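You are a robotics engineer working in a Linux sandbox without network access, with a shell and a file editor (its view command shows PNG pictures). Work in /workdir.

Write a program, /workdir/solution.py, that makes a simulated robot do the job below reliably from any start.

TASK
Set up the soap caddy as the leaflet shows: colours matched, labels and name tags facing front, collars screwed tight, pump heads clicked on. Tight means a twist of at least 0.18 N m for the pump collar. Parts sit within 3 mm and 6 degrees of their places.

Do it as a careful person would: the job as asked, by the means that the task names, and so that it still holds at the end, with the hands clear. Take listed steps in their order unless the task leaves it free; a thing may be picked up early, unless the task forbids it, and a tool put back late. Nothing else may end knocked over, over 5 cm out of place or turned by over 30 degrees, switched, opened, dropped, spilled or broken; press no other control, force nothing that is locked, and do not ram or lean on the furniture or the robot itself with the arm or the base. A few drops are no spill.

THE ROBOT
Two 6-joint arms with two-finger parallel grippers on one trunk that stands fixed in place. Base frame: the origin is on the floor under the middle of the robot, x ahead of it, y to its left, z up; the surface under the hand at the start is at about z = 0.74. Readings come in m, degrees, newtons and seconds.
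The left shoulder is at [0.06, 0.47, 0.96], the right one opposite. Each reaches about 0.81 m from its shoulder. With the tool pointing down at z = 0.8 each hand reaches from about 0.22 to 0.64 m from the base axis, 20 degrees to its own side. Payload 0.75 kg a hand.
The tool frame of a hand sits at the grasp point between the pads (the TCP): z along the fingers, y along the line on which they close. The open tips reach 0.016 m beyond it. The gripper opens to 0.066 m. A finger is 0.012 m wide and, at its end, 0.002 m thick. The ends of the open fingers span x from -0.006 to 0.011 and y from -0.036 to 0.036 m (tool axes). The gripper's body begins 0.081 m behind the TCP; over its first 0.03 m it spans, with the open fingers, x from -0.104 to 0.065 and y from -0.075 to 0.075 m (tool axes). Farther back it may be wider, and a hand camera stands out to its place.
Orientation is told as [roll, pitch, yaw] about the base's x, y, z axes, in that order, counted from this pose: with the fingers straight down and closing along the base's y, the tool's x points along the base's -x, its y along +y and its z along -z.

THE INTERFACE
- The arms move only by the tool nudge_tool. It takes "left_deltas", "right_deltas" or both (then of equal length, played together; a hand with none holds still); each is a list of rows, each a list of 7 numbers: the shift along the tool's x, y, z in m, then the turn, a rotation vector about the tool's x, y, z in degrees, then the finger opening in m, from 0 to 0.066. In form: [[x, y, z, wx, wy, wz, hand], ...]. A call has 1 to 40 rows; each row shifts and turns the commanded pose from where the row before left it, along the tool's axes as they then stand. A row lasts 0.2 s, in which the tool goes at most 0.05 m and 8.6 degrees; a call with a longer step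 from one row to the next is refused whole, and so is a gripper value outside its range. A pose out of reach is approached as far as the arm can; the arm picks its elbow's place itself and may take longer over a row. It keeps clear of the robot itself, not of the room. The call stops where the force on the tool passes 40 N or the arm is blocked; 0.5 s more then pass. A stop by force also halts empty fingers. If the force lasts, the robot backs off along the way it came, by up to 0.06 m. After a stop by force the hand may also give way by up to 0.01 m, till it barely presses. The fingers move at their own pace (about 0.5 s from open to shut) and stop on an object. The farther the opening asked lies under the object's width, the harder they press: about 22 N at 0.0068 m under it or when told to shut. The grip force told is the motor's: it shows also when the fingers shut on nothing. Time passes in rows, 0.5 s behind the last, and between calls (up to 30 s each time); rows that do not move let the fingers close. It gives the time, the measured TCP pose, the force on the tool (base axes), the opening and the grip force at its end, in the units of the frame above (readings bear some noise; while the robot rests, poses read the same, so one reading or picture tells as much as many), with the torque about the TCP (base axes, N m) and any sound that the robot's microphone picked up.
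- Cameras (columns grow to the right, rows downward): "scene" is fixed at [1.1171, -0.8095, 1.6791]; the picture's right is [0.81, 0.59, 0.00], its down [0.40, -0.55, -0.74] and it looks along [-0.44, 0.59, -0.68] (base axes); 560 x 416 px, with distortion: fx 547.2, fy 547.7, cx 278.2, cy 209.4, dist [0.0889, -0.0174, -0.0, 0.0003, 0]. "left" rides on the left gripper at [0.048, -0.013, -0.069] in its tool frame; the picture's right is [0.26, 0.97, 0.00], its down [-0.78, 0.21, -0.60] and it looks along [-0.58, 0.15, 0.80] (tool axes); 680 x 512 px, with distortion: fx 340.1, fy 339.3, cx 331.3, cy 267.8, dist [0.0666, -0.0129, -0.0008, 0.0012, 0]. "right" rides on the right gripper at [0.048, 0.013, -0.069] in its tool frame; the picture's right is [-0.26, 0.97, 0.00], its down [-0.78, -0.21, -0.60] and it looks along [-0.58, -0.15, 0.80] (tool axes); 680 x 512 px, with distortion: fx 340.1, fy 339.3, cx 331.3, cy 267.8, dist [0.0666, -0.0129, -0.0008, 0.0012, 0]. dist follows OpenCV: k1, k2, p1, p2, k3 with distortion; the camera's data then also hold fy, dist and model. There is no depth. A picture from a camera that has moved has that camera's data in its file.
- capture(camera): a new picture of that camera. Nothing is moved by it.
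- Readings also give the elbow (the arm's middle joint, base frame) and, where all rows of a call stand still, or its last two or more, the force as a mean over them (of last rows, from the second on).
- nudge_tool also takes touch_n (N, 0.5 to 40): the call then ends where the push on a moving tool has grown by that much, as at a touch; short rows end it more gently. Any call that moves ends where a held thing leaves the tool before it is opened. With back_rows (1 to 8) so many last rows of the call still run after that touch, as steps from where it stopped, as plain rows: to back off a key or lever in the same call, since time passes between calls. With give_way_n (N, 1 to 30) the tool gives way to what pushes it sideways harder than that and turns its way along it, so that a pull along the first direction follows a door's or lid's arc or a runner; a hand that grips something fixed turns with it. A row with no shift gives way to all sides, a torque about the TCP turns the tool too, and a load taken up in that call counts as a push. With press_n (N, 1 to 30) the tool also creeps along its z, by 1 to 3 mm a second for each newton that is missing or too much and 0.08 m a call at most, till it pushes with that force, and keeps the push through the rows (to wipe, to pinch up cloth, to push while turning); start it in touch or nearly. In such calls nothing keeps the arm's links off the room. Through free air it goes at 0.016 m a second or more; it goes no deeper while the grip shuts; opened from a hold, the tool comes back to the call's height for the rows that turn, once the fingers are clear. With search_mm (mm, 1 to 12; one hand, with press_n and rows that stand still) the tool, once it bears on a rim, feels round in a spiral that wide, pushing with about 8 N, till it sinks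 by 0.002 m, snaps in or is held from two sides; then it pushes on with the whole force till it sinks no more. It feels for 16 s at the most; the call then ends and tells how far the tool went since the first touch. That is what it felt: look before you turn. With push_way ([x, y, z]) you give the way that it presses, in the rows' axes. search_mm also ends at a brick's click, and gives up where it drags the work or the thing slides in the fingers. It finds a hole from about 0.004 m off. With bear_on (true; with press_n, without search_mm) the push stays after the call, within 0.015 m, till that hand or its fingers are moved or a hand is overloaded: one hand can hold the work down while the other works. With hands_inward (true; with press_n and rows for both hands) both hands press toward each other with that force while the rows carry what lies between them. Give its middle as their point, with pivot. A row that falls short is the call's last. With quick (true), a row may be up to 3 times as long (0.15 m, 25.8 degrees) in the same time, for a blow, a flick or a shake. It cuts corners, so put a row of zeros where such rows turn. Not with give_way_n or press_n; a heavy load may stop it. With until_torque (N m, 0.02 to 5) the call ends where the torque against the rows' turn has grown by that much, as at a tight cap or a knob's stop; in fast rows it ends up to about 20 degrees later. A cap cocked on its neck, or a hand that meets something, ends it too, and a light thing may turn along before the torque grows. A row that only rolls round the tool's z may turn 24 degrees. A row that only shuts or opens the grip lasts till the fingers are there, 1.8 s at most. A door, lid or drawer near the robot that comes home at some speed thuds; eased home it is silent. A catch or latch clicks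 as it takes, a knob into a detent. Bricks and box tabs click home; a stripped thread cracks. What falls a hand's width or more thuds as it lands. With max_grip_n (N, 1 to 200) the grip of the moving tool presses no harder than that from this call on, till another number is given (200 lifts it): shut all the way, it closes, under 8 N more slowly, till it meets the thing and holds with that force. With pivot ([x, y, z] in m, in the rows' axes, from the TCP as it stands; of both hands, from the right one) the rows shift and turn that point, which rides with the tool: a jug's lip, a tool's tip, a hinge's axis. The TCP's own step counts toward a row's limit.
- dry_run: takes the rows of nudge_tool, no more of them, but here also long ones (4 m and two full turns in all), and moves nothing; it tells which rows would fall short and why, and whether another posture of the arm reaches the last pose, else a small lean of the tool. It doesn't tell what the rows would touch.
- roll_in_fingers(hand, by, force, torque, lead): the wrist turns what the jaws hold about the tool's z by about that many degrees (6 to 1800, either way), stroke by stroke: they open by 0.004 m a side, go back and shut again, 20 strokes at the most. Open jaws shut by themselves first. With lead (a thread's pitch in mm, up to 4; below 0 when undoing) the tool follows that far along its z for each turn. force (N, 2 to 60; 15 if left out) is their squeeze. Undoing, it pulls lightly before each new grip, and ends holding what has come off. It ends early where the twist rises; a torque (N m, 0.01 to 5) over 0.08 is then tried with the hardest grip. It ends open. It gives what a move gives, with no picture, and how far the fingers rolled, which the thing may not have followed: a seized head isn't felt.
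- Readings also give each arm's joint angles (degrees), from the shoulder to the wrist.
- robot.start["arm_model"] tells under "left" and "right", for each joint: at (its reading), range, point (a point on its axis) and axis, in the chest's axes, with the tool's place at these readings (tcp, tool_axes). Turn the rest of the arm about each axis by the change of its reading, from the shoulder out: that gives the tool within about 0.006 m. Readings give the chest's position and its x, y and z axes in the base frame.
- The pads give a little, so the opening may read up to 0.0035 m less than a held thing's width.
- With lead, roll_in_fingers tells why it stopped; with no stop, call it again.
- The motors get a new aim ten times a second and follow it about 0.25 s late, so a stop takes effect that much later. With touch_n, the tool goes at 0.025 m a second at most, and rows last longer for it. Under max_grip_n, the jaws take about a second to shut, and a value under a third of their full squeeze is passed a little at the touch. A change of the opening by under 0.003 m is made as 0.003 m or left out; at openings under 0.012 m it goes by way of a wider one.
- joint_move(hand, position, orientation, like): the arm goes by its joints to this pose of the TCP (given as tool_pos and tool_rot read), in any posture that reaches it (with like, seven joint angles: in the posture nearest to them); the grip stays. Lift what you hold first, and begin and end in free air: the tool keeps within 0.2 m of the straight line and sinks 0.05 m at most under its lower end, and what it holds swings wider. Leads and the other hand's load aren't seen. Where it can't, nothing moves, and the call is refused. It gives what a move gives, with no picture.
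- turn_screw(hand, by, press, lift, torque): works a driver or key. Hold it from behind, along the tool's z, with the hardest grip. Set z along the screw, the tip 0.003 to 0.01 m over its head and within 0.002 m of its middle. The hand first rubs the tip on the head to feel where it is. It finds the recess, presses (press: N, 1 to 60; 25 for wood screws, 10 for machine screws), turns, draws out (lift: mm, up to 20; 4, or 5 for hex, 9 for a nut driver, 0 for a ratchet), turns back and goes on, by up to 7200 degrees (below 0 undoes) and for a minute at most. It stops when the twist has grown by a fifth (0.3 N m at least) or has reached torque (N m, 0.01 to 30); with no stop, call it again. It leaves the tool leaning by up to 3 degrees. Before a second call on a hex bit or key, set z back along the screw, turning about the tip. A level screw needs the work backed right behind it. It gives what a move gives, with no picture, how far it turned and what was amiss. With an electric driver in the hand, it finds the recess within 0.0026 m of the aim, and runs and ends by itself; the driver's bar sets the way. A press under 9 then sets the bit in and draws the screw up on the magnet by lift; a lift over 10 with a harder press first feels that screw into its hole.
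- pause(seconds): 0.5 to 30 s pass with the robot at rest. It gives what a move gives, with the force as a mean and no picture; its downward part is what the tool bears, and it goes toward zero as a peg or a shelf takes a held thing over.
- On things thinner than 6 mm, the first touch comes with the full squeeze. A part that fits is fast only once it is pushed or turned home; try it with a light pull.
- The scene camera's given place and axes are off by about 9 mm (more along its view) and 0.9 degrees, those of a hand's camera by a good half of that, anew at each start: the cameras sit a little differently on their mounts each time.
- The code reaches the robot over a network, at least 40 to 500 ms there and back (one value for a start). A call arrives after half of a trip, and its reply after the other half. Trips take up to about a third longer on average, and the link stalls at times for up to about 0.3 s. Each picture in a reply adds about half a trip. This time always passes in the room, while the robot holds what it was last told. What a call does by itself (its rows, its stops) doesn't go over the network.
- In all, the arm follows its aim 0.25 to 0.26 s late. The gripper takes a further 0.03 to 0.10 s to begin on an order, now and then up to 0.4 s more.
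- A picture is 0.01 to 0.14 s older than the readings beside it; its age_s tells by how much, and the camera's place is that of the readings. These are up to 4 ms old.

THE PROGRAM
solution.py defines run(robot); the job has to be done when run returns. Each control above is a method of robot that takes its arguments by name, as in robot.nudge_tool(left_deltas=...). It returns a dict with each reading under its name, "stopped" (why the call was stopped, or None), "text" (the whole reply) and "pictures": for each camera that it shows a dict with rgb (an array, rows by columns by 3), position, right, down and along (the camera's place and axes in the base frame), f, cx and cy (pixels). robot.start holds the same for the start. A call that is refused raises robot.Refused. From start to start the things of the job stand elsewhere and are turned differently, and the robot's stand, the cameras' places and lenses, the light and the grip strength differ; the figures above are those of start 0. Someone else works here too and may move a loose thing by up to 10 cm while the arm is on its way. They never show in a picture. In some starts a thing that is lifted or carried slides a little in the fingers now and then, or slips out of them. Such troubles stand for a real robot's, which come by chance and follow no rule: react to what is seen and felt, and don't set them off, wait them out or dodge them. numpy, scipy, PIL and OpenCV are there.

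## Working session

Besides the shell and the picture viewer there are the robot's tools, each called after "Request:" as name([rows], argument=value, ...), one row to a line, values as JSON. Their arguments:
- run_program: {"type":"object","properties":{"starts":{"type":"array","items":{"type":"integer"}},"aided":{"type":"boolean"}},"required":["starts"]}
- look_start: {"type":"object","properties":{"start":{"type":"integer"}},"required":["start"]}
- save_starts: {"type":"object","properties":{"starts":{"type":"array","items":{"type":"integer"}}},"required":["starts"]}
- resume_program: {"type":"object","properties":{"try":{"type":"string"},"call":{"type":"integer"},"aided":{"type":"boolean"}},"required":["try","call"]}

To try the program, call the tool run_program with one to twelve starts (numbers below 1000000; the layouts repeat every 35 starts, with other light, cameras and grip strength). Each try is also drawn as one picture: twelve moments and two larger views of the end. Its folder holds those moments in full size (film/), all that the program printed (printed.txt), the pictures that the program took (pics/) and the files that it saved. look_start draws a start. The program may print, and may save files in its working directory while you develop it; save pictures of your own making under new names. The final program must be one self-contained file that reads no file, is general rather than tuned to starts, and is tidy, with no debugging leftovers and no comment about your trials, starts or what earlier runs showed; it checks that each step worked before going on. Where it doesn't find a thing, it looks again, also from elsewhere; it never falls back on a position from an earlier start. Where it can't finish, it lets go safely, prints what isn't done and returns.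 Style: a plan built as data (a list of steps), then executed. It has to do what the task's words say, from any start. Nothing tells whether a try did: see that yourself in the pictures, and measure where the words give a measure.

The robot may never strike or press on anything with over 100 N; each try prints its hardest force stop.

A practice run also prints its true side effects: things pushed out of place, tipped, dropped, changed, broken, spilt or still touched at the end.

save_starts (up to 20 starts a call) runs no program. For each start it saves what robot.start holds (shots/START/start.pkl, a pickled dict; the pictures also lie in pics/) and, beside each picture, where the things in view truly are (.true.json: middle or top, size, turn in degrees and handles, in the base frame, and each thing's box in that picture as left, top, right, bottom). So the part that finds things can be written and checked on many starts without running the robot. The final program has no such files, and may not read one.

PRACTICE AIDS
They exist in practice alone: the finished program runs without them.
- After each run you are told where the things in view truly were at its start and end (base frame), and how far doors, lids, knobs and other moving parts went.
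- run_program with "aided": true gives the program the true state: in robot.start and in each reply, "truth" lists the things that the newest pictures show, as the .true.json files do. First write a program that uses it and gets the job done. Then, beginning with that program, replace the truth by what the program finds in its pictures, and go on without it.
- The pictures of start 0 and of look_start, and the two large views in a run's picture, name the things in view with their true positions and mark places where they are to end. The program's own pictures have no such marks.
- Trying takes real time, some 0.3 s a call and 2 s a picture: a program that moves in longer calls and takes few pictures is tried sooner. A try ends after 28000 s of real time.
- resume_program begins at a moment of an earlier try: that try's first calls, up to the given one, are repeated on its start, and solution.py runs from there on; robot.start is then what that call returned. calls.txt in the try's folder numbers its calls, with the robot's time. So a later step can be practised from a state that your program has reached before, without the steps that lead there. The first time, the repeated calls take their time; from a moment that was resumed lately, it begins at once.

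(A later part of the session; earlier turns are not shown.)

```bash
cd /workdir && cat dev/c_belief.py dev/d_kin.py dev/e_parts.py
```

```text
# ---------------------------------------------------------------------- what is known, and how well

class Belief:
    """The bodies whose poses are estimated, and the joint covariance of their errors."""

    def __init__(self):
        self.bodies, self.doubt = [], np.zeros((0, 0))

    def add(self, body, doubt):
        body.span = slice(len(self.doubt), len(self.doubt) + len(doubt))
        self.bodies.append(body)
        self.doubt = block_diag(self.doubt, doubt)

    def keep(self):
        return self.doubt.copy(), [dict(vars(body)) for body in self.bodies]

    def restore(self, kept):
        self.doubt = kept[0].copy()
        for body, state in zip(self.bodies, kept[1]):
            vars(body).update(state)

    def correct(self, step):
        for body in self.bodies:
            if step[body.span].any():
                body.correct(step[body.span])

    def rewrite(self, span, rows, noise):
        """Make a part of the errors a linear mix of all of them, plus fresh noise."""
        cross = rows @ self.doubt
        self.doubt[span], self.doubt[:, span] = cross, cross.T
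        self.doubt[span, span] = cross @ rows.T + noise

    def measure(self, rows, misses, noise):
        """Take in measurements that are linear in the errors."""
        cross = self.doubt @ rows.T
        gain = np.linalg.solve(rows @ cross + noise, cross.T).T
        self.correct(gain @ misses)
        self.doubt -= gain @ cross.T
        self.doubt = (self.doubt + self.doubt.T) / 2


class Body:
    """Something with an estimated pose in the frame of its parent, or of the world if it has none."""

    def __init__(self, belief, parent, local, doubt, shape=None, tone=None):
        self.belief, self.parent, self.local, self.shape, self.tone = belief, parent, local, shape, tone
        belief.add(self, doubt)

    @property
    def frame(self):
        return self.parent.frame @ self.local if self.parent else self.local

    def correct(self, step):
        self.local = shifted(self.local, step)

    def own_rows(self):
        return np.eye(6)

    def rows(self, point):
        """How the belief's errors shift a point of this body, and turn the body, in the world's axes."""
        rows = self.parent.rows(point) if self.parent else np.zeros((6, len(self.belief.doubt)))
        axes = np.kron(np.eye(2), self.parent.frame[:3, :3]) if self.parent else np.eye(6)
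        rows[:, self.span] += lever(self.frame[:3, 3], point) @ axes @ self.own_rows()
        return rows

    def rows_against(self, other, point=None):
        """The same for the motion against another body or the world, in that body's axes."""
        point = self.frame[:3, 3] if point is None else point
        if other is None:
            return self.rows(point)
        return np.kron(np.eye(2), other.frame[:3, :3].T) @ (self.rows(point) - other.rows(point))

    def doubt_against(self, other):
        """How far, as a standard deviation, the body's outskirts may be off."""
        rows = self.rows_against(other, carry(self.frame, self.shape.middle))
        rows[3:] *= 0.6 * self.shape.radius
        return np.sqrt(np.abs(np.linalg.eigvalsh(rows @ self.belief.doubt @ rows.T)[-1]))

    def attach(self, parent):
        """Let the body ride on another from now on, where it is."""
        self.belief.rewrite(self.span, self.rows_against(parent), 0.0)
        self.parent, self.local = parent, inverse(parent.frame) @ self.frame if parent else self.frame

    def put(self, parent, local, doubt):
        """Forget what was known of the body and start again."""
        self.parent, self.local = parent, local
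        self.belief.rewrite(self.span, np.zeros((6, len(self.belief.doubt))), doubt)

    def loosen(self, doubt, centre=None):
        """The body may have moved about a point of its own: the doubt is in its parent's axes."""
        arm = np.eye(6) if centre is None else lever(carry(self.local, centre), self.local[:3, 3])
        self.belief.doubt[self.span, self.span] += arm @ doubt @ arm.T

    def rides_on(self, other):
        return self.parent is not None and (self.parent is other or self.parent.rides_on(other))


class Shot:
    """A view, the body of its camera, and the bodies that may hide others in it."""

    def __init__(self, view, camera, screens=()):
        self.view, self.camera, self.screens = view, camera, list(screens)

    def may_show(self, body):
        middle = carry(inverse(self.camera.frame) @ body.frame, body.shape.middle)
        half_view = self.view.size / 2 / self.view.focal
        return (np.abs(middle[:2]) - 1.1 * half_view * middle[2] < 1.5 * body.shape.radius).all()

    def outline(self, body, frame=None, spacing=4.0, whole=False):
        """The body's outline; if whole, also where it is hidden or beyond the picture's border."""
        back = inverse(self.camera.frame)
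        screens = [(other.shape, back @ other.frame, margin) for other, margin in self.screens if other is not body]
        return Outline(self.view, body.shape, body.tone, back @ (body.frame if frame is None else frame),
                       [] if whole else screens, spacing, -1e4 if whole else 3)

    def outlines(self, bodies, spacing):
        """The outlines that show, and how the belief's errors move their bodies before the camera."""
        found = [(self.outline(body, spacing=spacing), body) for body in bodies]
        return [(outline, body.rows_against(self.camera)) for outline, body in found if len(outline) >= 4]


def pixel_modes(belief, outlines):
    """The ways in which the belief lets outlines move, largest first: their sizes in pixels, and for one
    standard deviation of each the shifts of the pixels and the step of the belief."""
    rows = np.vstack([moves for _, moves in outlines])
    cross = belief.doubt @ rows.T
    values, vectors = np.linalg.eigh(rows @ cross)
    values, vectors = values[values > 1e-10], vectors[:, values > 1e-10]
    root = vectors * np.sqrt(values)
    shifts = [outline.flow @ root[6 * k:6 * k + 6] for k, (outline, _) in enumerate(outlines)]
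    flat = np.vstack(shifts).reshape(-1, len(values))
    powers, modes = np.linalg.eigh(2 * flat.T @ flat / len(flat))
    modes = modes[:, ::-1]
    return (np.sqrt(np.abs(powers[::-1])), [shift @ modes for shift in shifts],
            cross @ (vectors / np.sqrt(values)) @ modes)


def search(belief, shot, bodies):
    """The step of the belief that best lays the bodies' outlines on the picture, from a coarse grid."""
    outlines = shot.outlines(bodies, 9.0 if len(bodies) > 1 else 5.0)
    if not outlines:
        return np.zeros(len(belief.doubt))
    sizes, shifts, steps = pixel_modes(belief, outlines)
    sizes = sizes[:3][sizes[:3] > 1.5]
    if not len(sizes):
        return np.zeros(len(belief.doubt))
    pitch = max(3.0, (np.prod(6 * sizes) / 5000) ** (1 / len(sizes)))
    axes = [np.arange(-int(3 * s / pitch), int(3 * s / pitch) + 1) * pitch / s for s in sizes]
    grid = np.stack(np.meshgrid(*axes), -1).reshape(-1, len(sizes))
    grid = grid[(grid ** 2).sum(1) < 11]
    score = sum(outline.scores(outline.pixels + np.einsum("nim,gm->gni", shift[..., :len(sizes)], grid),
                               2.0 if pitch < 5 else 3.0) for (outline, _), shift in zip(outlines, shifts))
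    return steps[:, :len(sizes)] @ grid[(score * (1 - 0.015 * (grid ** 2).sum(1))).argmax()]


def adjust(belief, shot, bodies, widths, start=None):
    """Correct the belief till the bodies' outlines lie on the picture's edges.

    widths: how far off an edge may be, in pixels, round by round; start: a first step to begin from.
    """
    moved = np.zeros(len(belief.doubt)) if start is None else start
    belief.correct(moved)
    for width in widths:
        outlines = shot.outlines(bodies, 4.0 if width < 3 else 7.0)
        if not outlines:
            return
        peaks = [outline.peaks(int(2.5 * width + 2)) for outline, _ in outlines]
        rows = np.vstack([moves for _, moves in outlines])
        cross = belief.doubt @ rows.T
        prior, so_far = rows @ cross, rows @ moved
        step = np.zeros(len(rows))
        for _ in range(5):
            normals, pulls = [], []
            for (outline, _), (offsets, weights), own in zip(outlines, peaks, step.reshape(-1, 6)):
                miss = offsets - (outline.pull @ own)[:, None]
                share = weights * np.exp(-0.5 * (miss / width) ** 2)
                share /= (share.sum(1, keepdims=True) + 0.15) * 3 * width ** 2
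                normals.append(outline.pull.T @ (outline.pull * share.sum(1)[:, None]))
                pulls.append(outline.pull.T @ (share * offsets).sum(1))
            normal = block_diag(*normals)
            force = np.linalg.solve(np.eye(len(rows)) + normal @ prior, np.concatenate(pulls) + normal @ so_far)
            step = prior @ force - so_far
        belief.correct(cross @ force - moved)
        moved = cross @ force
    belief.doubt -= cross @ np.linalg.solve(2 * np.eye(len(rows)) + normal @ prior, normal @ cross.T)
    belief.doubt = (belief.doubt + belief.doubt.T) / 2


# ---------------------------------------------------------------------- the arms' geometry

SIGN = {"right": 1, "left": -1}
UPPER_ARM, FOREARM, HAND = 305.94, 300.0, 199.7
ELBOW_BEND = np.radians(78.69)
JOINT_AXIS = (2, 1, 1, 0, 1, 0)
LIMITS = np.radians([[-110, -104, 2, -175, 0, -175], [110, 70, 150, 175, 126, 175]])
LONGEST_SPAN = 600.0
TOOL_DOWN = np.diag([-1.0, 1.0, -1.0])
TOOL_IN_LINK = pose((HAND, 0, 0), about("y", 90))


def chain(joints):
    """The frames of the six links and of the tool, from the shoulder, for one set of angles or many."""
    angles = np.moveaxis(joints + np.array([0, -ELBOW_BEND, ELBOW_BEND - np.pi / 2, 0, 0, 0]), -1, 0)
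    frames = [np.eye(4)]
    for angle, axis, length in zip(angles, JOINT_AXIS, (0, 0, UPPER_ARM, FOREARM, 0, 0)):
        link = np.tile(pose((length, 0, 0)), np.shape(angle) + (1, 1))
        a, b = (axis + 1) % 3, (axis + 2) % 3
        link[..., a, a] = link[..., b, b] = np.cos(angle)
        link[..., b, a], link[..., a, b] = np.sin(angle), -np.sin(angle)
        frames.append(frames[-1] @ link)
    return frames[1:] + [frames[-1] @ TOOL_IN_LINK]


def jacobian(frames):
    """How the joints shift the tool (rows 0-2) and turn it (rows 3-5)."""
    axes = np.array([frame[:3, axis] for frame, axis in zip(frames, JOINT_AXIS)])
    return np.c_[np.cross(axes, frames[6][:3, 3] - np.array([frame[:3, 3] for frame in frames[:6]])), axes].T


def joints_for(tools):
    """The joint angles for tool poses (from the shoulder), and the distances to the wrist that they ask for."""
    wrist = tools[..., :3, 3] - HAND * tools[..., :3, 2]
    span = np.linalg.norm(wrist, axis=-1)
    reach = np.clip(span, 100, UPPER_ARM + FOREARM - 1e-3)
    waist, slope = np.arctan2(wrist[..., 1], wrist[..., 0]), np.arcsin(wrist[..., 2] / span)
    upper = slope + np.arccos((UPPER_ARM ** 2 + reach ** 2 - FOREARM ** 2) / (2 * UPPER_ARM * reach))
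    lower = slope - np.arccos((FOREARM ** 2 + reach ** 2 - UPPER_ARM ** 2) / (2 * FOREARM * reach))
    along = np.stack([np.cos(waist) * np.cos(lower), np.sin(waist) * np.cos(lower), np.sin(lower)], -1)
    across = np.stack([-np.sin(waist), np.cos(waist), 0 * waist], -1)
    hand = np.stack([along, across, np.cross(along, across)], -2) @ tools[..., :3, :3] @ TOOL_IN_LINK[:3, :3].T
    shoulder = ELBOW_BEND - upper
    return np.stack([waist, shoulder, np.pi / 2 - shoulder - lower, np.arctan2(hand[..., 1, 0], -hand[..., 2, 0]),
                     np.arccos(np.clip(hand[..., 0, 0], -1, 1)), np.arctan2(hand[..., 0, 1], hand[..., 0, 2])],
                    -1), span


def strain(joints, span):
    """A cost that grows toward the joints' limits and the stretched arm, and is endless too near them."""
    room = np.degrees(np.minimum(joints - LIMITS[0], LIMITS[1] - joints)) / [8, 2.5, 5, 7, 10, 7]
    cost = (np.maximum(3 - room, 0) ** 2).sum(-1) / 4 + np.maximum(span - 565, 0) ** 2 / 1200
    return np.where((room.min(-1) > 1) & (span < LONGEST_SPAN), cost, np.inf)


def leaning(tilt, azimuth, camera_up):
    """Tool axes with the wrist tilted away from the vertical, toward an azimuth (degrees)."""
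    return about("z", azimuth - 180) @ about("y", -tilt) @ TOOL_DOWN @ about("z", 180 if camera_up else 0)


def shoulder_of(side):
    return pose((60, -470 * SIGN[side], 960))


def read_tool(side, reply):
    turn = Rotation.from_euler("xyz", reply[side + "_tool_rot"], degrees=True).as_matrix()
    return pose(1000 * np.array(reply[side + "_tool_pos"]), turn @ TOOL_DOWN)


def read_joints(side, reply):
    """Joint angles from a reply, sharpened by its finer reading of the tool's pose."""
    sign = SIGN[side]
    joints = np.radians(np.array(reply[side + "_joint angles"])[[0, 1, 3, 4, 5, 6]] * [sign, 1, 1, sign, 1, sign])
    frames = chain(joints)
    miss = step_between(frames[6], inverse(shoulder_of(side)) @ read_tool(side, reply))
    weight = np.repeat([0.012, 1.0], 3)
    rows = np.vstack([jacobian(frames) * weight[:, None], np.eye(6)])
    return joints + np.linalg.lstsq(rows, np.r_[miss * weight, np.zeros(6)], rcond=None)[0]


class Linkage(Body):
    """An arm's end in its shoulder's frame. What is estimated are the errors of the joints' readings:
    a constant, a sine and a cosine of the angle, and a slack that changes as the joint moves."""

    SLACK = np.radians([0.03, 0.04, 0.06, 0.2, 0.25, 0.1])

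    def __init__(self, belief, shoulder, joints):
        sigmas = np.r_[np.radians([1, 1, 1, 2.5, 2.5, 2.5] + [0.3] * 12), self.SLACK]
        self.joints, self.errors, self.belief, self.parent = joints, np.zeros(24), belief, shoulder
        self.update()
        belief.add(self, np.diag(sigmas ** 2))

    @staticmethod
    def terms(joints):
        return np.stack([np.ones_like(joints), np.sin(joints), np.cos(joints), np.ones_like(joints)], -2)

    def true_joints(self, joints):
        return joints + (self.terms(joints) * self.errors.reshape(4, 6)).sum(-2)

    def update(self):
        self.frames = chain(self.true_joints(self.joints))
        self.local = self.frames[6]

    def correct(self, step):
        self.errors = self.errors + step
        self.update()

    def own_rows(self):
        return (jacobian(self.frames)[:, None] * self.terms(self.joints)).reshape(6, 24)

    def moved_to(self, joints):
        memory = np.exp(-np.degrees(np.abs(joints - self.joints)) / 3 - 0.01)
        span = slice(self.span.stop - 6, self.span.stop)
        rows = np.zeros((6, len(self.belief.doubt)))
        rows[:, span] = np.diag(memory)
        self.belief.rewrite(span, rows, np.diag((1 - memory ** 2) * self.SLACK ** 2))
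        self.joints, self.errors = joints, self.errors * np.r_[np.ones(18), memory]
        self.update()


# ---------------------------------------------------------------------- the gripper and its camera

OPEN = 66.0
FINGERTIP = np.array([3.5, 0.0, 15.8])
BLADE = ((-60, 7.1, 33.6, -27.8, 24.1), (15.8, 0, 2.3, -1.4, 8.36))
KNUCKLE = ((-66, 7.9, 31, 0, 26), (-46, 5.8, 27, 0, 26), (-38, 5, 25, 0, 22.5), (-32, 4.4, 22, 0, 17))
PALM = Shape([box(-26, 20, -76, 76, -100, -66), box(-120, -20, -25, 25, -140, -92), box(20, 70, -25, 25, -110, -66),
              box(-32, 32, -32, 32, -240, -100)])


def fingers(opening, pieces=(BLADE, KNUCKLE)):
    """Both fingers in the tool's frame. A piece lists sections: z, inner and outer y, low and high x."""
    return Shape([[[(x, way * (opening / 2 + y), z)
                    for x, y in [(high, outer), (0.8 * low, outer), (low, inner), (high, inner)][::way]]
                   for z, inner, outer, low, high in piece] for piece in pieces for way in (1, -1)])


def hand_balls(opening):
    """Balls that cover a hand and the room that it needs: x, y, z in the tool's frame, and the radius."""
    balls = [(x, y, -85, 16) for x in (-11, 4) for y in range(-60, 61, 20)]
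    balls += [(55, 10, -79, 15), (55, -10, -79, 15), (35, 0, -100, 20), (-45, 0, -120, 22), (-70, 0, -125, 22),
              (-98, 0, -115, 28), (-5, 0, -112, 32), (0, 0, -145, 30), (0, 0, -175, 30)]
    for z in (14.5, 9, 3, -5, -15, -28, -43, -58):
        inner, outer, low, high = [np.interp(z, *np.array(BLADE)[:, [0, k]].T) for k in (1, 2, 3, 4)]
        radius = (outer - inner) / 2
        balls += [(x, way * (opening + inner + outer) / 2, z, radius) for way in (1, -1)
                  for x in np.linspace(low + 0.6 * radius, high - 0.6 * radius, 3)]
    balls = np.array(balls)
    balls[:, 3] += 1.0 + 0.04 * (FINGERTIP[2] - balls[:, 2])
    return balls


def fit_mount(view, stated, opening):
    """Where a hand's camera truly sits in the tool's frame, from the open fingers that it sees."""
    belief = Belief()
    blades = Body(belief, None, np.eye(4), spread(0, 0), fingers(opening, [BLADE]), -BRIGHT)
    knuckles = Body(belief, None, np.eye(4), spread(0, 0), fingers(opening, [KNUCKLE]))
    camera = Body(belief, None, stated, spread(4, 0.35))
    shot = Shot(view, camera, [(knuckles, 3.0)])
    outline = shot.outline(blades, spacing=9.0)
    shifts = np.stack(np.meshgrid(*[np.arange(-12.0, 13)] * 3), -1).reshape(-1, 3)
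    score = outline.scores(view.project(outline.seen - shifts[:, None]), 3.0) * (1 - 6e-4 * (shifts ** 2).sum(1))
    start = np.zeros(len(belief.doubt))
    start[camera.span][:3] = stated[:3, :3] @ shifts[score.argmax()]
    adjust(belief, shot, [blades], (8, 6, 4, 3, 2, 1.5, 1), start)
    return camera.frame, shot.outline(blades).match()


# ---------------------------------------------------------------------- the kit

COLOURS = ("teal", "orange", "purple")
TONES = {"teal": unit([0, -1, 0.1]), "orange": unit([0, 0.8, -0.6]), "purple": unit([0, 0.3, 0.95])}
WARM = unit([0, 0.75, -0.65])
PITCH, POCKET_X, POCKET_HALF, SLOT_X, CADDY_TOP = 72.0, -10.0, 25.4, 35.1, 34.0
TRAY_FLOOR, BOTTLE_TOP = 4.0, 119.0


def kit_shapes():
    slab = box(-45.2, 45.2, -112.2, 112.2, 0, CADDY_TOP)
    holes = [ring for y in (-PITCH, 0, PITCH) for ring in (
        rounded(POCKET_HALF, POCKET_HALF, 6.1, CADDY_TOP, POCKET_X, y),
        box(SLOT_X - 2.2, SLOT_X + 2.2, y - 22.3, y + 22.3, 0, CADDY_TOP)[1])]
    label = np.array([(25, 16.8, 92.3), (25, -16.8, 92.3), (25, -16.8, 44.8), (25, 16.8, 44.8)])
    nozzle = [circle(radius, x)[:, [2, 0, 1]] + [0, 0, z] for radius, x, z in ((5.3, 8, 16.9), (3.05, 39.5, 14.2))]
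    prong = np.array([(5.3, 10.9), (-8.4, 10.9), (-11.3, 9.8), (-7.3, 7.15), (6.5, 7.15)])
    corner = np.array([(11.6, 6), (5.3, 10.9), (6.5, 7.15)])
    sheet = [np.array([(x, 210.3, z), (x - 2, 210.3, z), (x - 2, -210.3, z), (x, -210.3, z)])
             for x, z in ((-99.5, 4.4), (-251.3, 265.1))]
    return {
        "caddy": Shape([slab], [(slab[1], 1)] + [(ring, -1) for ring in holes]),
        "tray": Shape([[rounded(150, 135, 11.8, 0), rounded(150, 135, 11.8, 9.8)]]),
        "rack": Shape([box(-17.1, 17.1, -112.2, 112.2, 114.4, 118.4)], creases=True),
        "holder": Shape([box(-4, 4, -24, 24, 0, 12)]),
        "leaflet": Shape([sheet]),
        "bottle": Shape([[rounded(25, 25, 9.5, 0), rounded(25, 25, 9.5, 97.9), circle(13, 105)],
                         turned((11.7, 103), (11.7, BOTTLE_TOP))], [(circle(9.6, BOTTLE_TOP), -1), (label, 1)]),
        "tag": Shape([box(-2, 2, -22, 22, 0, 36)], creases=True),
        "pump": Shape([turned((12.1, 111.5), (12.1, 113.1)), turned((6.6, 113.1), (6.6, 128.5)),
                       turned((3.9, 128.5), (3.9, 142), (3.1, 143)), turned((2, 70), (8, 83.4), (8, 111.5)),
                       turned((2, 0), (2, 70))], [(circle(12.1, 113.1), 0)]),
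        "collar": Shape([turned((15.8, 0), (15.8, 14.8), (15.1, 16))], [(circle(6.5, 16), 0), (circle(15.1, 16), 0)]),
        "head": Shape([turned((11.8, 0), (11.8, 16)), turned((13, 16), (13, 18.9), (11, 21)), nozzle]),
        "clip": Shape([prism(piece[::way] * [1, way], 0, 12) for piece in (prong, corner) for way in (1, -1)]
                      + [prism([(11.6, 6), (6.5, 7.15), (6.5, -7.15), (11.6, -6)], 0, 12),
                         box(10.6, 24.7, -3.6, 3.6, 0, 12)]),
    }


SHAPES = kit_shapes()


def block(half_x, half_y, low, high, radius=0.0, x=0.0, y=0.0, slope=0.0):
    """An upright block with rounded sides, as its frame, its half sizes and the sides' radius."""
    return (pose((x, y, 0), about("y", slope)) @ upright(0, 0, (low + high) / 2),
            np.array([half_x, half_y, (high - low) / 2]), radius)


def rod(radius, low, high):
    return block(radius, radius, low, high, radius)


BULK = {
    "caddy": [block(45.2, 112.2, 0, CADDY_TOP)],
    "tray": [block(150, 135, -20, TRAY_FLOOR)] + [rim for way in (1, -1) for rim in (
        block(2, 135, 0, 10, x=148 * way), block(150, 2, 0, 10, y=133 * way))],
    "holder": [block(6, 26, 0, 12)],
    "rack": [block(17.1, 112.2, 0, 118.4)],
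    "leaflet": [block(5, 213, 0, 309, x=-98, slope=-30.2)],
    "bottle": [block(25, 25, 0, 101, 6), rod(12, 101, BOTTLE_TOP)],
    "tag": [block(2.1, 22, 0, 36)],
    "pump": [rod(2, 0, 70), rod(8, 70, 111.5), rod(12.1, 111.5, 113.1), rod(6.6, 113.1, 128.5), rod(3.9, 128.5, 143)],
    "collar": [rod(15.8, 0, 16)],
    "head": [rod(13, 0, 21), block(15, 4.5, 11, 21, x=25)],
    "clip": [block(11.5, 10.9, 0, 12), block(7, 3.6, 0, 12, x=17.7)],
}
```

```bash
cd /workdir && cat dev/f_arm.py dev/g_room.py dev/h_cell.py
```

```text
# ---------------------------------------------------------------------- moving a soft arm

class Trouble(Exception):
    """A step did not go as it should."""


def between(start, end, share):
    return shifted(start, share * step_between(start, end))


def straight(poses, pace):
    """Poses along straight lines from the first pose through the others, about pace millimetres apart."""
    path = []
    for start, end in zip(poses, poses[1:]):
        step = step_between(start, end)
        count = int(max(size(step[:3]), 200 * size(step[3:])) / pace) + 1
        path += [between(start, end, (k + 1) / count) for k in range(count)]


class Arm:
    """One arm. Its joints trail their aims by an amount that depends on the way they last moved, so
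    every aim is set ahead by that lag, and the lag is learnt from the readings."""

    LAG = np.radians([[0.1, 0.65, 0.55, 0.12, 0.25, 0.12], [-0.1, -0.35, 0.1, -0.12, -0.1, -0.12]])
    STIFFNESS = np.array([80.0, 220.0, 200.0, 50.0, 50.0, 10.0]) * 1000

    def __init__(self, robot, belief, stand, side):
        self.robot, self.side, self.other, self.held, self.hold = robot, side, None, None, None
        self.reply, self.joints = robot.start, read_joints(side, robot.start)
        self.aim, self.ways, self.learnt = self.joints, np.zeros(6, int), np.zeros((2, 6))
        self.opening, self.width = OPEN, 1000 * robot.start[side + "_gripper_width"]
        self.shoulder = Body(belief, stand, shoulder_of(side), spread(6, 0.5))
        self.linkage = Linkage(belief, self.shoulder, self.joints)
        self.tool = Body(belief, self.linkage, np.eye(4), spread(1, 0.3), fingers(self.width))
        self.palm = Body(belief, self.tool, np.eye(4), np.zeros((0, 0)), PALM)
        view = View(robot.start["pictures"][side])
        stated = inverse(read_tool(side, robot.start)) @ view.stated
        self.camera = Body(belief, self.tool, fit_mount(view, stated, self.width)[0], spread(0.2, 0.06))

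    @property
    def frame(self):
        return self.tool.frame

    def solve(self, tools):
        """The joint readings at which the tool truly has these poses, and what they cost."""
        true, span = joints_for(inverse(self.shoulder.frame) @ tools @ inverse(self.tool.local))
        joints = true
        for _ in range(2):
            joints = joints + true - self.linkage.true_joints(joints)
        return joints, strain(joints, span)

    def balls(self, joints, opening=None):
        """Balls that cover the arm and what it holds, for rows of joint angles."""
        frames = [self.shoulder.frame @ frame for frame in chain(self.linkage.true_joints(joints))]
        hand = hand_balls(self.width if opening is None else opening)
        if self.held and opening is None:
            skin = skin_of(self.held.kind, self.held.local)
            hand = np.vstack([hand, np.c_[skin, np.full(len(skin), 2.0)]])
        parts = [(frames[1], [(x, 0, 0, 58) for x in (180, 240, 300)]),
                 (frames[2], [(x, 0, 0, 42) for x in range(60, 301, 30)]), (frames[6] @ self.tool.local, hand)]
        return np.concatenate([np.concatenate([
            np.array(balls)[:, :3] @ frame[:, :3, :3].transpose(0, 2, 1) + frame[:, None, :3, 3],
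            np.tile(np.array(balls)[:, 3:], (len(joints), 1, 1))], -1) for frame, balls in parts], 1)

    def lag(self, joints, ways):
        """How far each joint rests from its aim after moving down (way 0) or up (way 1)."""
        frames = chain(joints)
        heading = frames[0][:3, 0]
        load = heading @ (0.006 * frames[2] + 0.0105 * frames[4] + 0.004 * frames[6])[:3, 3]
        lag = self.LAG + self.learnt
        lag[:, 1] += np.radians([0.16, 0.1]) * load
        return lag[ways, np.arange(6)]

    def learn(self, miss, gain):
        miss = np.clip(miss, -0.012, 0.012)
        self.learnt[self.ways, np.arange(6)] += gain * miss
        self.learnt[1 - self.ways, np.arange(6)] += 0.4 * gain * miss
        self.learnt = np.clip(self.learnt, -0.02, 0.02)

    def note(self, reply):
        for arm in (self, self.other):
            arm.reply, arm.width = reply, 1000 * reply[arm.side + "_gripper_width"]
            arm.tool.shape = fingers(arm.width)
            arm.joints = read_joints(arm.side, reply)
            arm.linkage.moved_to(arm.joints)

    def check(self, may_stop=False):
        """Raise if the last call lost what is held, or ended early when it should not."""
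        cut_short = self.reply["stopped"] or "out of reach" in self.reply["text"]
        if cut_short:
            self.aim = self.joints
        if self.held and not self.opening and self.width < 0.4 * self.hold.width:
            raise Trouble(f"the {self.held} slipped out of the fingers")
        if cut_short and not may_stop:
            raise Trouble(f"the {self.side} arm was held up: {self.reply['stopped'] or 'out of reach'}")
        return not cut_short

    def send(self, aims, still=0, **options):
        """Play aims of the joints as rows of the tool; False if a stop that was asked for came."""
        rows, last = [], chain(self.aim)[6]
        for aim in aims:
            target = chain(aim)[6]
            step = step_between(np.eye(4), inverse(last) @ target)
            count = int(max(size(step[:3]) / 48, np.degrees(size(step[3:])) / 8.4)) + 1
            start = last
            for k in range(count):
                now = between(start, target, (k + 1) / count)
                step = step_between(np.eye(4), inverse(last) @ now)
                rows.append(np.r_[step[:3] / 1000, np.degrees(step[3:]), self.opening / 1000].tolist())
                last = now
        rows += [[0.0] * 6 + [self.opening / 1000]] * still
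        self.aim = aims[-1] if aims else self.aim
        for first in range(0, len(rows), 40):
            self.note(self.robot.nudge_tool(**{self.side + "_deltas": rows[first:first + 40]}, **options))
            if not self.check(may_stop="until_torque" in options):
                return False
        return True

    def follow(self, path, exact=True, free=True, start=None, **options):
        """Move through joint angles. If exact, a joint that reverses first takes up its play.
        free: nothing is touched, so that what is missed at the end is lag."""
        aims, last, moved = [], self.joints if start is None else start, np.zeros(6, bool)
        self.asked = path[-1]
        for joints in path:
            if (joints < LIMITS[0]).any() or (joints > LIMITS[1]).any() or np.abs(joints - last).max() > 0.5:
                raise Trouble(f"the {self.side} arm cannot go that way")
            moving = np.abs(joints - last) > np.radians(0.01)
            ways = np.where(moving, joints > last, self.ways).astype(int)
            lag = self.lag(joints, ways)
            if exact and (ways != self.ways)[:3].any():
                aims.append(last - lag)
            aims.append(joints - lag)
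            last, self.ways, moved = np.where(moving, joints, last), ways, moved | moving
        arrived = self.send(aims, still=int(exact), **options)
        if arrived and free:
            self.learn((self.joints - path[-1]) * moved, 0.6)
        return arrived

    def miss(self, target, point):
        """The step that would bring the tool to a pose, about a point of the tool."""
        return step_between(self.frame @ pose(point), target @ pose(point))

    def line(self, *targets, pace=20.0, **options):
        """Move the tool along straight lines, by about pace millimetres a row."""
        return self.follow(list(self.solve(straight([self.frame, *targets], pace))[0]), **options)

    def glide(self, *targets, pace=2.0):
        """Go on slowly in touch with something: from the pose last asked for, not from the one reached."""
        start = self.shoulder.frame @ chain(self.linkage.true_joints(self.asked))[6] @ self.tool.local
        self.follow(list(self.solve(straight([start, *targets], pace))[0]), free=False, start=self.asked)

    def grip(self, opening, **options):
        self.opening = float(opening)
        self.send([], still=1, **options)

    def aim_at(self, aim):
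        """Give the joints an absolute aim nearby: it is met more exactly than the end of a row."""
        if np.abs(aim - self.joints).max() > 0.35:
            raise Trouble(f"the {self.side} arm is far from where it should be")
        tool, sign = shoulder_of(self.side) @ chain(aim)[6], SIGN[self.side]
        try:
            reply = self.robot.joint_move(
                hand=self.side, position=(tool[:3, 3] / 1000).tolist(),
                orientation=Rotation.from_matrix(tool[:3, :3] @ TOOL_DOWN).as_euler("xyz", degrees=True).tolist(),
                like=np.insert(np.degrees(aim) * [sign, 1, 1, sign, 1, sign], 2, 0).tolist())
        except self.robot.Refused:
            self.send([aim], still=1)
        else:
            self.aim = aim
            self.note(reply)
            self.check()

    def relax(self):
        """Aim at where the arm is, so that it presses on nothing."""
        self.aim_at(self.joints - self.lag(self.joints, np.zeros(6, int)) / 2
                    - self.lag(self.joints, np.ones(6, int)) / 2)

    def twist(self):
        """The torque against a clockwise turn about the vertical, from the last joint: it has the least friction."""
        axis = read_tool(self.side, self.reply)[:3, 2]
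        return self.reply[self.side + "_moment"] @ axis / axis[2]

    def give(self, joints, force, point):
        """How far the joints yield when a point of the tool pushes with a force (world axes)."""
        frames = chain(joints)
        force = self.shoulder.frame[:3, :3].T @ force
        return jacobian(frames).T @ np.r_[force, np.cross(frames[6][:3, :3] @ point, force)] / self.STIFFNESS

    def press(self, target, force=np.zeros(3), point=FINGERTIP):
        """Go on to a pose, so as to push there with a force."""
        joints = self.solve(target)[0]
        self.aim_at(joints - self.lag(joints, self.ways) + self.give(joints, force, point))

    def shove(self, target, point):
        """Go straight to a pose against friction, pushing the harder along the way the more the tool trails."""
        start, way, force = self.frame, self.miss(target, point)[:3], 7.0
        count = int(size(way) / 10) + 1
        self.ways = (self.solve(target)[0] > self.joints).astype(int)
        for k in range(1, count + 5):
            goal = between(start, target, min(k / count, 1))
            joints, last = self.solve(goal)[0], self.aim
            aim = joints - self.lag(joints, self.ways) + self.give(joints, force * unit(way), point)
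            self.send([last + share * (aim - last) for share in (0.33, 0.67, 1)], still=1)
            behind = self.miss(goal, point)[:3] @ unit(way)
            if k >= count and behind < 2:
                return
            force = np.clip(force + 0.5 * behind, 0, 20)


# ---------------------------------------------------------------------- keeping clear of things

SURROUNDINGS = [block(900, 900, -100, 0), block(900, 200, 0, 90, y=645), block(900, 200, 0, 90, y=-645),
                block(200, 900, 0, 90, x=450), block(200, 900, 0, 90, x=-360)]
RAISE_HAND = np.radians([0, -1, 0, 0, 1, 0])


def skin_of(kind, frame, spacing=14.0):
    """Points all over the bulk of a thing."""
    points = []
    for centre, half, radius in BULK[kind]:
        grid = np.stack(np.meshgrid(*[np.linspace(-h, h, int(2 * h / spacing) + 2) for h in half]), -1).reshape(-1, 3)
        grid = grid[(np.abs(grid) > half - 1e-6).any(1)]
        core = np.clip(grid[:, :2], radius - half[:2], half[:2] - radius)
        grid[:, :2] = core + radius * unit(grid[:, :2] - core)
        points.append(carry(frame @ centre, grid))
    return np.vstack(points)


class Room:
    """The table and the things on it as blocks, and balls that stand for an arm."""

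    def __init__(self, things, balls=np.zeros((0, 4))):
        blocks = SURROUNDINGS + [(thing.frame @ centre, half, radius) for thing in things
                                 for centre, half, radius in BULK[thing.kind]]
        self.blocks = [(inverse(frame), half, radius) for frame, half, radius in blocks]
        self.middles = np.array([frame[:3, 3] for frame, _, _ in blocks])
        self.extents = np.array([np.abs(frame[:3, :3]) @ half for frame, half, _ in blocks])
        self.balls = balls

    def gaps(self, balls, enough=30.0):
        """How far each set of balls (..., ball, 4) keeps from everything; no more is told than enough."""
        flat = balls.reshape(-1, 4)
        gaps = np.full(len(flat), enough)
        low, high = (flat[:, :3] - flat[:, 3:] - enough).T.copy(), (flat[:, :3] + flat[:, 3:] + enough).T.copy()
        for (back, half, radius), middle, extent in zip(self.blocks, self.middles, self.extents):
            near = np.flatnonzero(low[2] < middle[2] + extent[2])
            for axis in (1, 0):
                near = near[(low[axis, near] < (middle + extent)[axis]) & (high[axis, near] > (middle - extent)[axis])]
            if len(near):
                beyond = np.abs(carry(back, flat[near, :3])) - half
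                side = beyond[:, :2] + radius
                side = np.hypot(*np.maximum(side, 0).T) + np.minimum(side.max(1), 0) - radius
                gap = np.hypot(np.maximum(side, 0), np.maximum(beyond[:, 2], 0))
                gap += np.minimum(np.maximum(side, beyond[:, 2]), 0)
                gaps[near] = np.minimum(gaps[near], gap - flat[near, 3])
        if len(self.balls):
            apart = cdist(flat[:, :3], self.balls[:, :3]) - self.balls[:, 3]
            gaps = np.minimum(gaps, apart.min(1) - flat[:, 3])
        return gaps.reshape(balls.shape[:-1]).min(-1)


def eased(waypoints, pace=1.0):
    """Joint angles, row by row, along straight legs that start and end gently."""
    rows = []
    for start, end in zip(waypoints, waypoints[1:]):
        tools = chain(start + np.linspace(0, 1, 9)[:, None] * (end - start))[6]
        length = np.linalg.norm(np.diff(tools[:, :3, 3], axis=0), axis=1).sum()
        count = int(max(length / 28, np.degrees(np.abs(end - start)).max() / 6.5) / pace) + 2
        share = np.arange(1, count + 1) / count
        rows += list(start + (share - 0.1 * np.sin(2 * np.pi * share))[:, None] * (end - start))
    return np.array(rows)


def route(arm, room, end):
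    """Joint angles that lead an arm, with what it holds, clear of the room to other angles; or None."""
    start = arm.joints
    needed = min(14.0, room.gaps(arm.balls(np.array([start, end]))).min() - 1.5)
    lifts = sorted(itertools.product((0, 5, 10, 18, 28), repeat=2), key=sum)
    ways = [[start + a * RAISE_HAND] * (a > 0) + [end + b * RAISE_HAND] * (b > 0) for a, b in lifts]
    chance = np.random.default_rng(0)
    for _ in range(60):
        middle = (start + end) / 2 + 15 * RAISE_HAND + np.radians([15, 15, 15, 25, 20, 0]) * chance.normal(size=6)
        ways.append([start + chance.uniform(0, 12) * RAISE_HAND, middle, end + chance.uniform(0, 12) * RAISE_HAND])
    for vias in ways:
        if all((via > LIMITS[0] + 0.1).all() and (via < LIMITS[1] - 0.1).all() for via in vias):
            if all(room.gaps(arm.balls(eased([start, *vias, end], pace))).min() > needed for pace in (2.0, 0.3)):
                return list(eased([start, *vias, end]))
    return None


# ---------------------------------------------------------------------- the table and what is on it

PARKED = joints_for(pose((330, 0, 110), TOOL_DOWN))[0]


class Thing(Body):
    def __init__(self, belief, kind, local, doubt, colour=None, tone=None):
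        super().__init__(belief, None, local, doubt, SHAPES[kind], TONES[colour] if colour else tone)
        self.kind, self.colour, self.lost, self.snapped = kind, colour, False, False

    def __str__(self):
        return f"{self.colour} {self.kind}" if self.colour else self.kind


def flat(shift, turn):
    """The doubt of something that stands on a level surface."""
    return spread((shift, shift, 0.05), (0.05, 0.05, turn))


class Cell:
    """The robot, the kit, and looking at the kit."""

    def __init__(self, robot, stand):
        self.robot, self.belief = robot, Belief()
        self.stand = Body(self.belief, None, stand, spread((4, 4, 3), (0.2, 0.2, 0.5)))
        self.arms = {side: Arm(robot, self.belief, self.stand, side) for side in SIGN}
        self.things = []
        for side, arm in self.arms.items():
            arm.other = self.arms["left" if side == "right" else "right"]

    def add(self, kind, local, doubt, colour=None, tone=None):
        self.things.append(Thing(self.belief, kind, local, doubt, colour, tone))
        return self.things[-1]

    def all(self, kind, colour=None):
        return [thing for thing in self.things if thing.kind == kind and colour in (None, thing.colour)]

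    def shot(self, arm):
        view = View(self.robot.capture(camera=arm.side)["pictures"][arm.side])
        shot = Shot(view, arm.camera)
        shot.screens = [(body, margin) for body, margin in [
            (arm.tool, 1.0), (arm.other.tool, 2.0), (arm.other.palm, 4.0),
            *[(thing, -2.0 if thing.kind == "caddy" else 0.4) for thing in self.things
              if thing.kind not in ("tray", "holder") and not thing.lost]] if shot.may_show(body)]
        return shot

    def fit(self, shot, things):
        """Fit things to a picture, first those whose places are well known, then the others one by one.
        Returns how well each that should show there matches."""
        shown = [thing for thing in things if thing.kind != "holder" and not thing.lost and shot.may_show(thing)
                 and len(shot.outline(thing)) >= 12]
        vague = [thing for thing in shown if thing.doubt_against(thing.parent) > 3]
        matches = self.fit_together(shot, [thing for thing in shown if thing not in vague], 0.45)
        for thing in vague:
            if len(shot.outline(thing)) > 0.55 * len(shot.outline(thing, whole=True)):
                matches.update(self.fit_together(shot, [thing], 0.65))
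        return matches

    def fit_together(self, shot, things, least):
        kept, matches = self.belief.keep(), {}
        while things:
            start = search(self.belief, shot, things)
            adjust(self.belief, shot, things, (4, 3, 2, 1.4, 1) if start.any() else (2.5, 1.6, 1.2, 1), start)
            matches.update({thing: shot.outline(thing).match() for thing in things})
            worst = min(matches[thing] for thing in things)
            if worst > least:
                break
            self.belief.restore(kept)
            things = [thing for thing in things if matches[thing] > min(least, worst + 0.15)]
        return matches

    def look(self, arm, things=None):
        self.last_shot = self.shot(arm)
        return self.fit(self.last_shot, self.things if things is None else things)

    def room(self, arm=None, without=(), later=()):
        """What is in an arm's way: the things, and the other arm where it is and will later be."""
        things = [thing for thing in self.things if thing not in without and not thing.lost
                  and not any(thing.rides_on(each.tool) for each in self.arms.values())]
        if arm is None:
            return Room(things)
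        balls = arm.other.balls(np.array([arm.other.joints, *later])).reshape(-1, 4)
        return Room(things, balls[balls[:, 3] > 7] + [0, 0, 0, 8])

    def travel(self, arm, joints, later=()):
        """Take an arm to joint angles by a clear route. The other arm makes way if it stands in that
        route, or where the arm will be later."""
        room = self.room(arm)
        is_free = Room([], room.balls).gaps(arm.balls(np.array([joints, *later]))).min() > 0
        path = route(arm, room, joints) if is_free else None
        if path is None:
            self.park(arm.other)
            path = route(arm, self.room(arm), joints)
        if path is None:
            raise Trouble(f"no clear route for the {arm.side} arm")
        arm.follow(path, exact=False)

    def park(self, arm):
        path = route(arm, self.room(arm), PARKED)
        if path is None:
            raise Trouble(f"the {arm.side} arm cannot get out of the way")
        arm.follow(path, exact=False)

    def viewpoint(self, arm, point, distance, rise, across=(), later=(), spare=15.0):
        """Joint angles from which an arm's camera sees a point, as near as may be to a distance and an
        angle of rise, and square to the lines in across; None if there are none. spare: how near the
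        point the line of sight may pass through things."""
        grid = np.array(list(itertools.product(distance * np.array([0.8, 1, 1.25, 1.6]), range(10, 90, 11),
                                               range(0, 360, 20), range(0, 360, 45))))
        far, up, around, roll = grid.T
        axes = Rotation.from_euler("ZYZ", np.c_[around, -90 - up, roll], degrees=True).as_matrix() @ about("x", -8)
        back = np.c_[np.cos(np.radians(around)), np.sin(np.radians(around)), np.tan(np.radians(up))]
        cameras = np.tile(np.eye(4), (len(grid), 1, 1))
        cameras[:, :3, :3], cameras[:, :3, 3] = axes, point + far[:, None] * unit(back)
        joints, costs = arm.solve(cameras @ inverse(arm.camera.local))
        costs += 6 * np.log(far / distance) ** 2 + ((up - rise) / 20) ** 2 + 0.15 * ((joints - arm.joints) ** 2).sum(1)
        costs += 5 * sum((unit(back) @ unit(line)) ** 2 for line in across)
        order = np.argsort(costs)[:np.isfinite(costs).sum()]
        room = self.room(arm, later=later)
        for batch in np.array_split(order, len(order) // 60 + 1) if len(order) else ():
            sight = point + np.linspace(spare, far[batch] - 20, 20).T[..., None] * unit(back[batch])[:, None]
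            clear = (room.gaps(arm.balls(joints[batch])) > 15) & \
                (room.gaps(np.concatenate([sight, np.zeros(sight.shape[:2] + (1,))], -1)) > 0)
            if clear.any():
                return joints[batch[clear.argmax()]]
        return None
```

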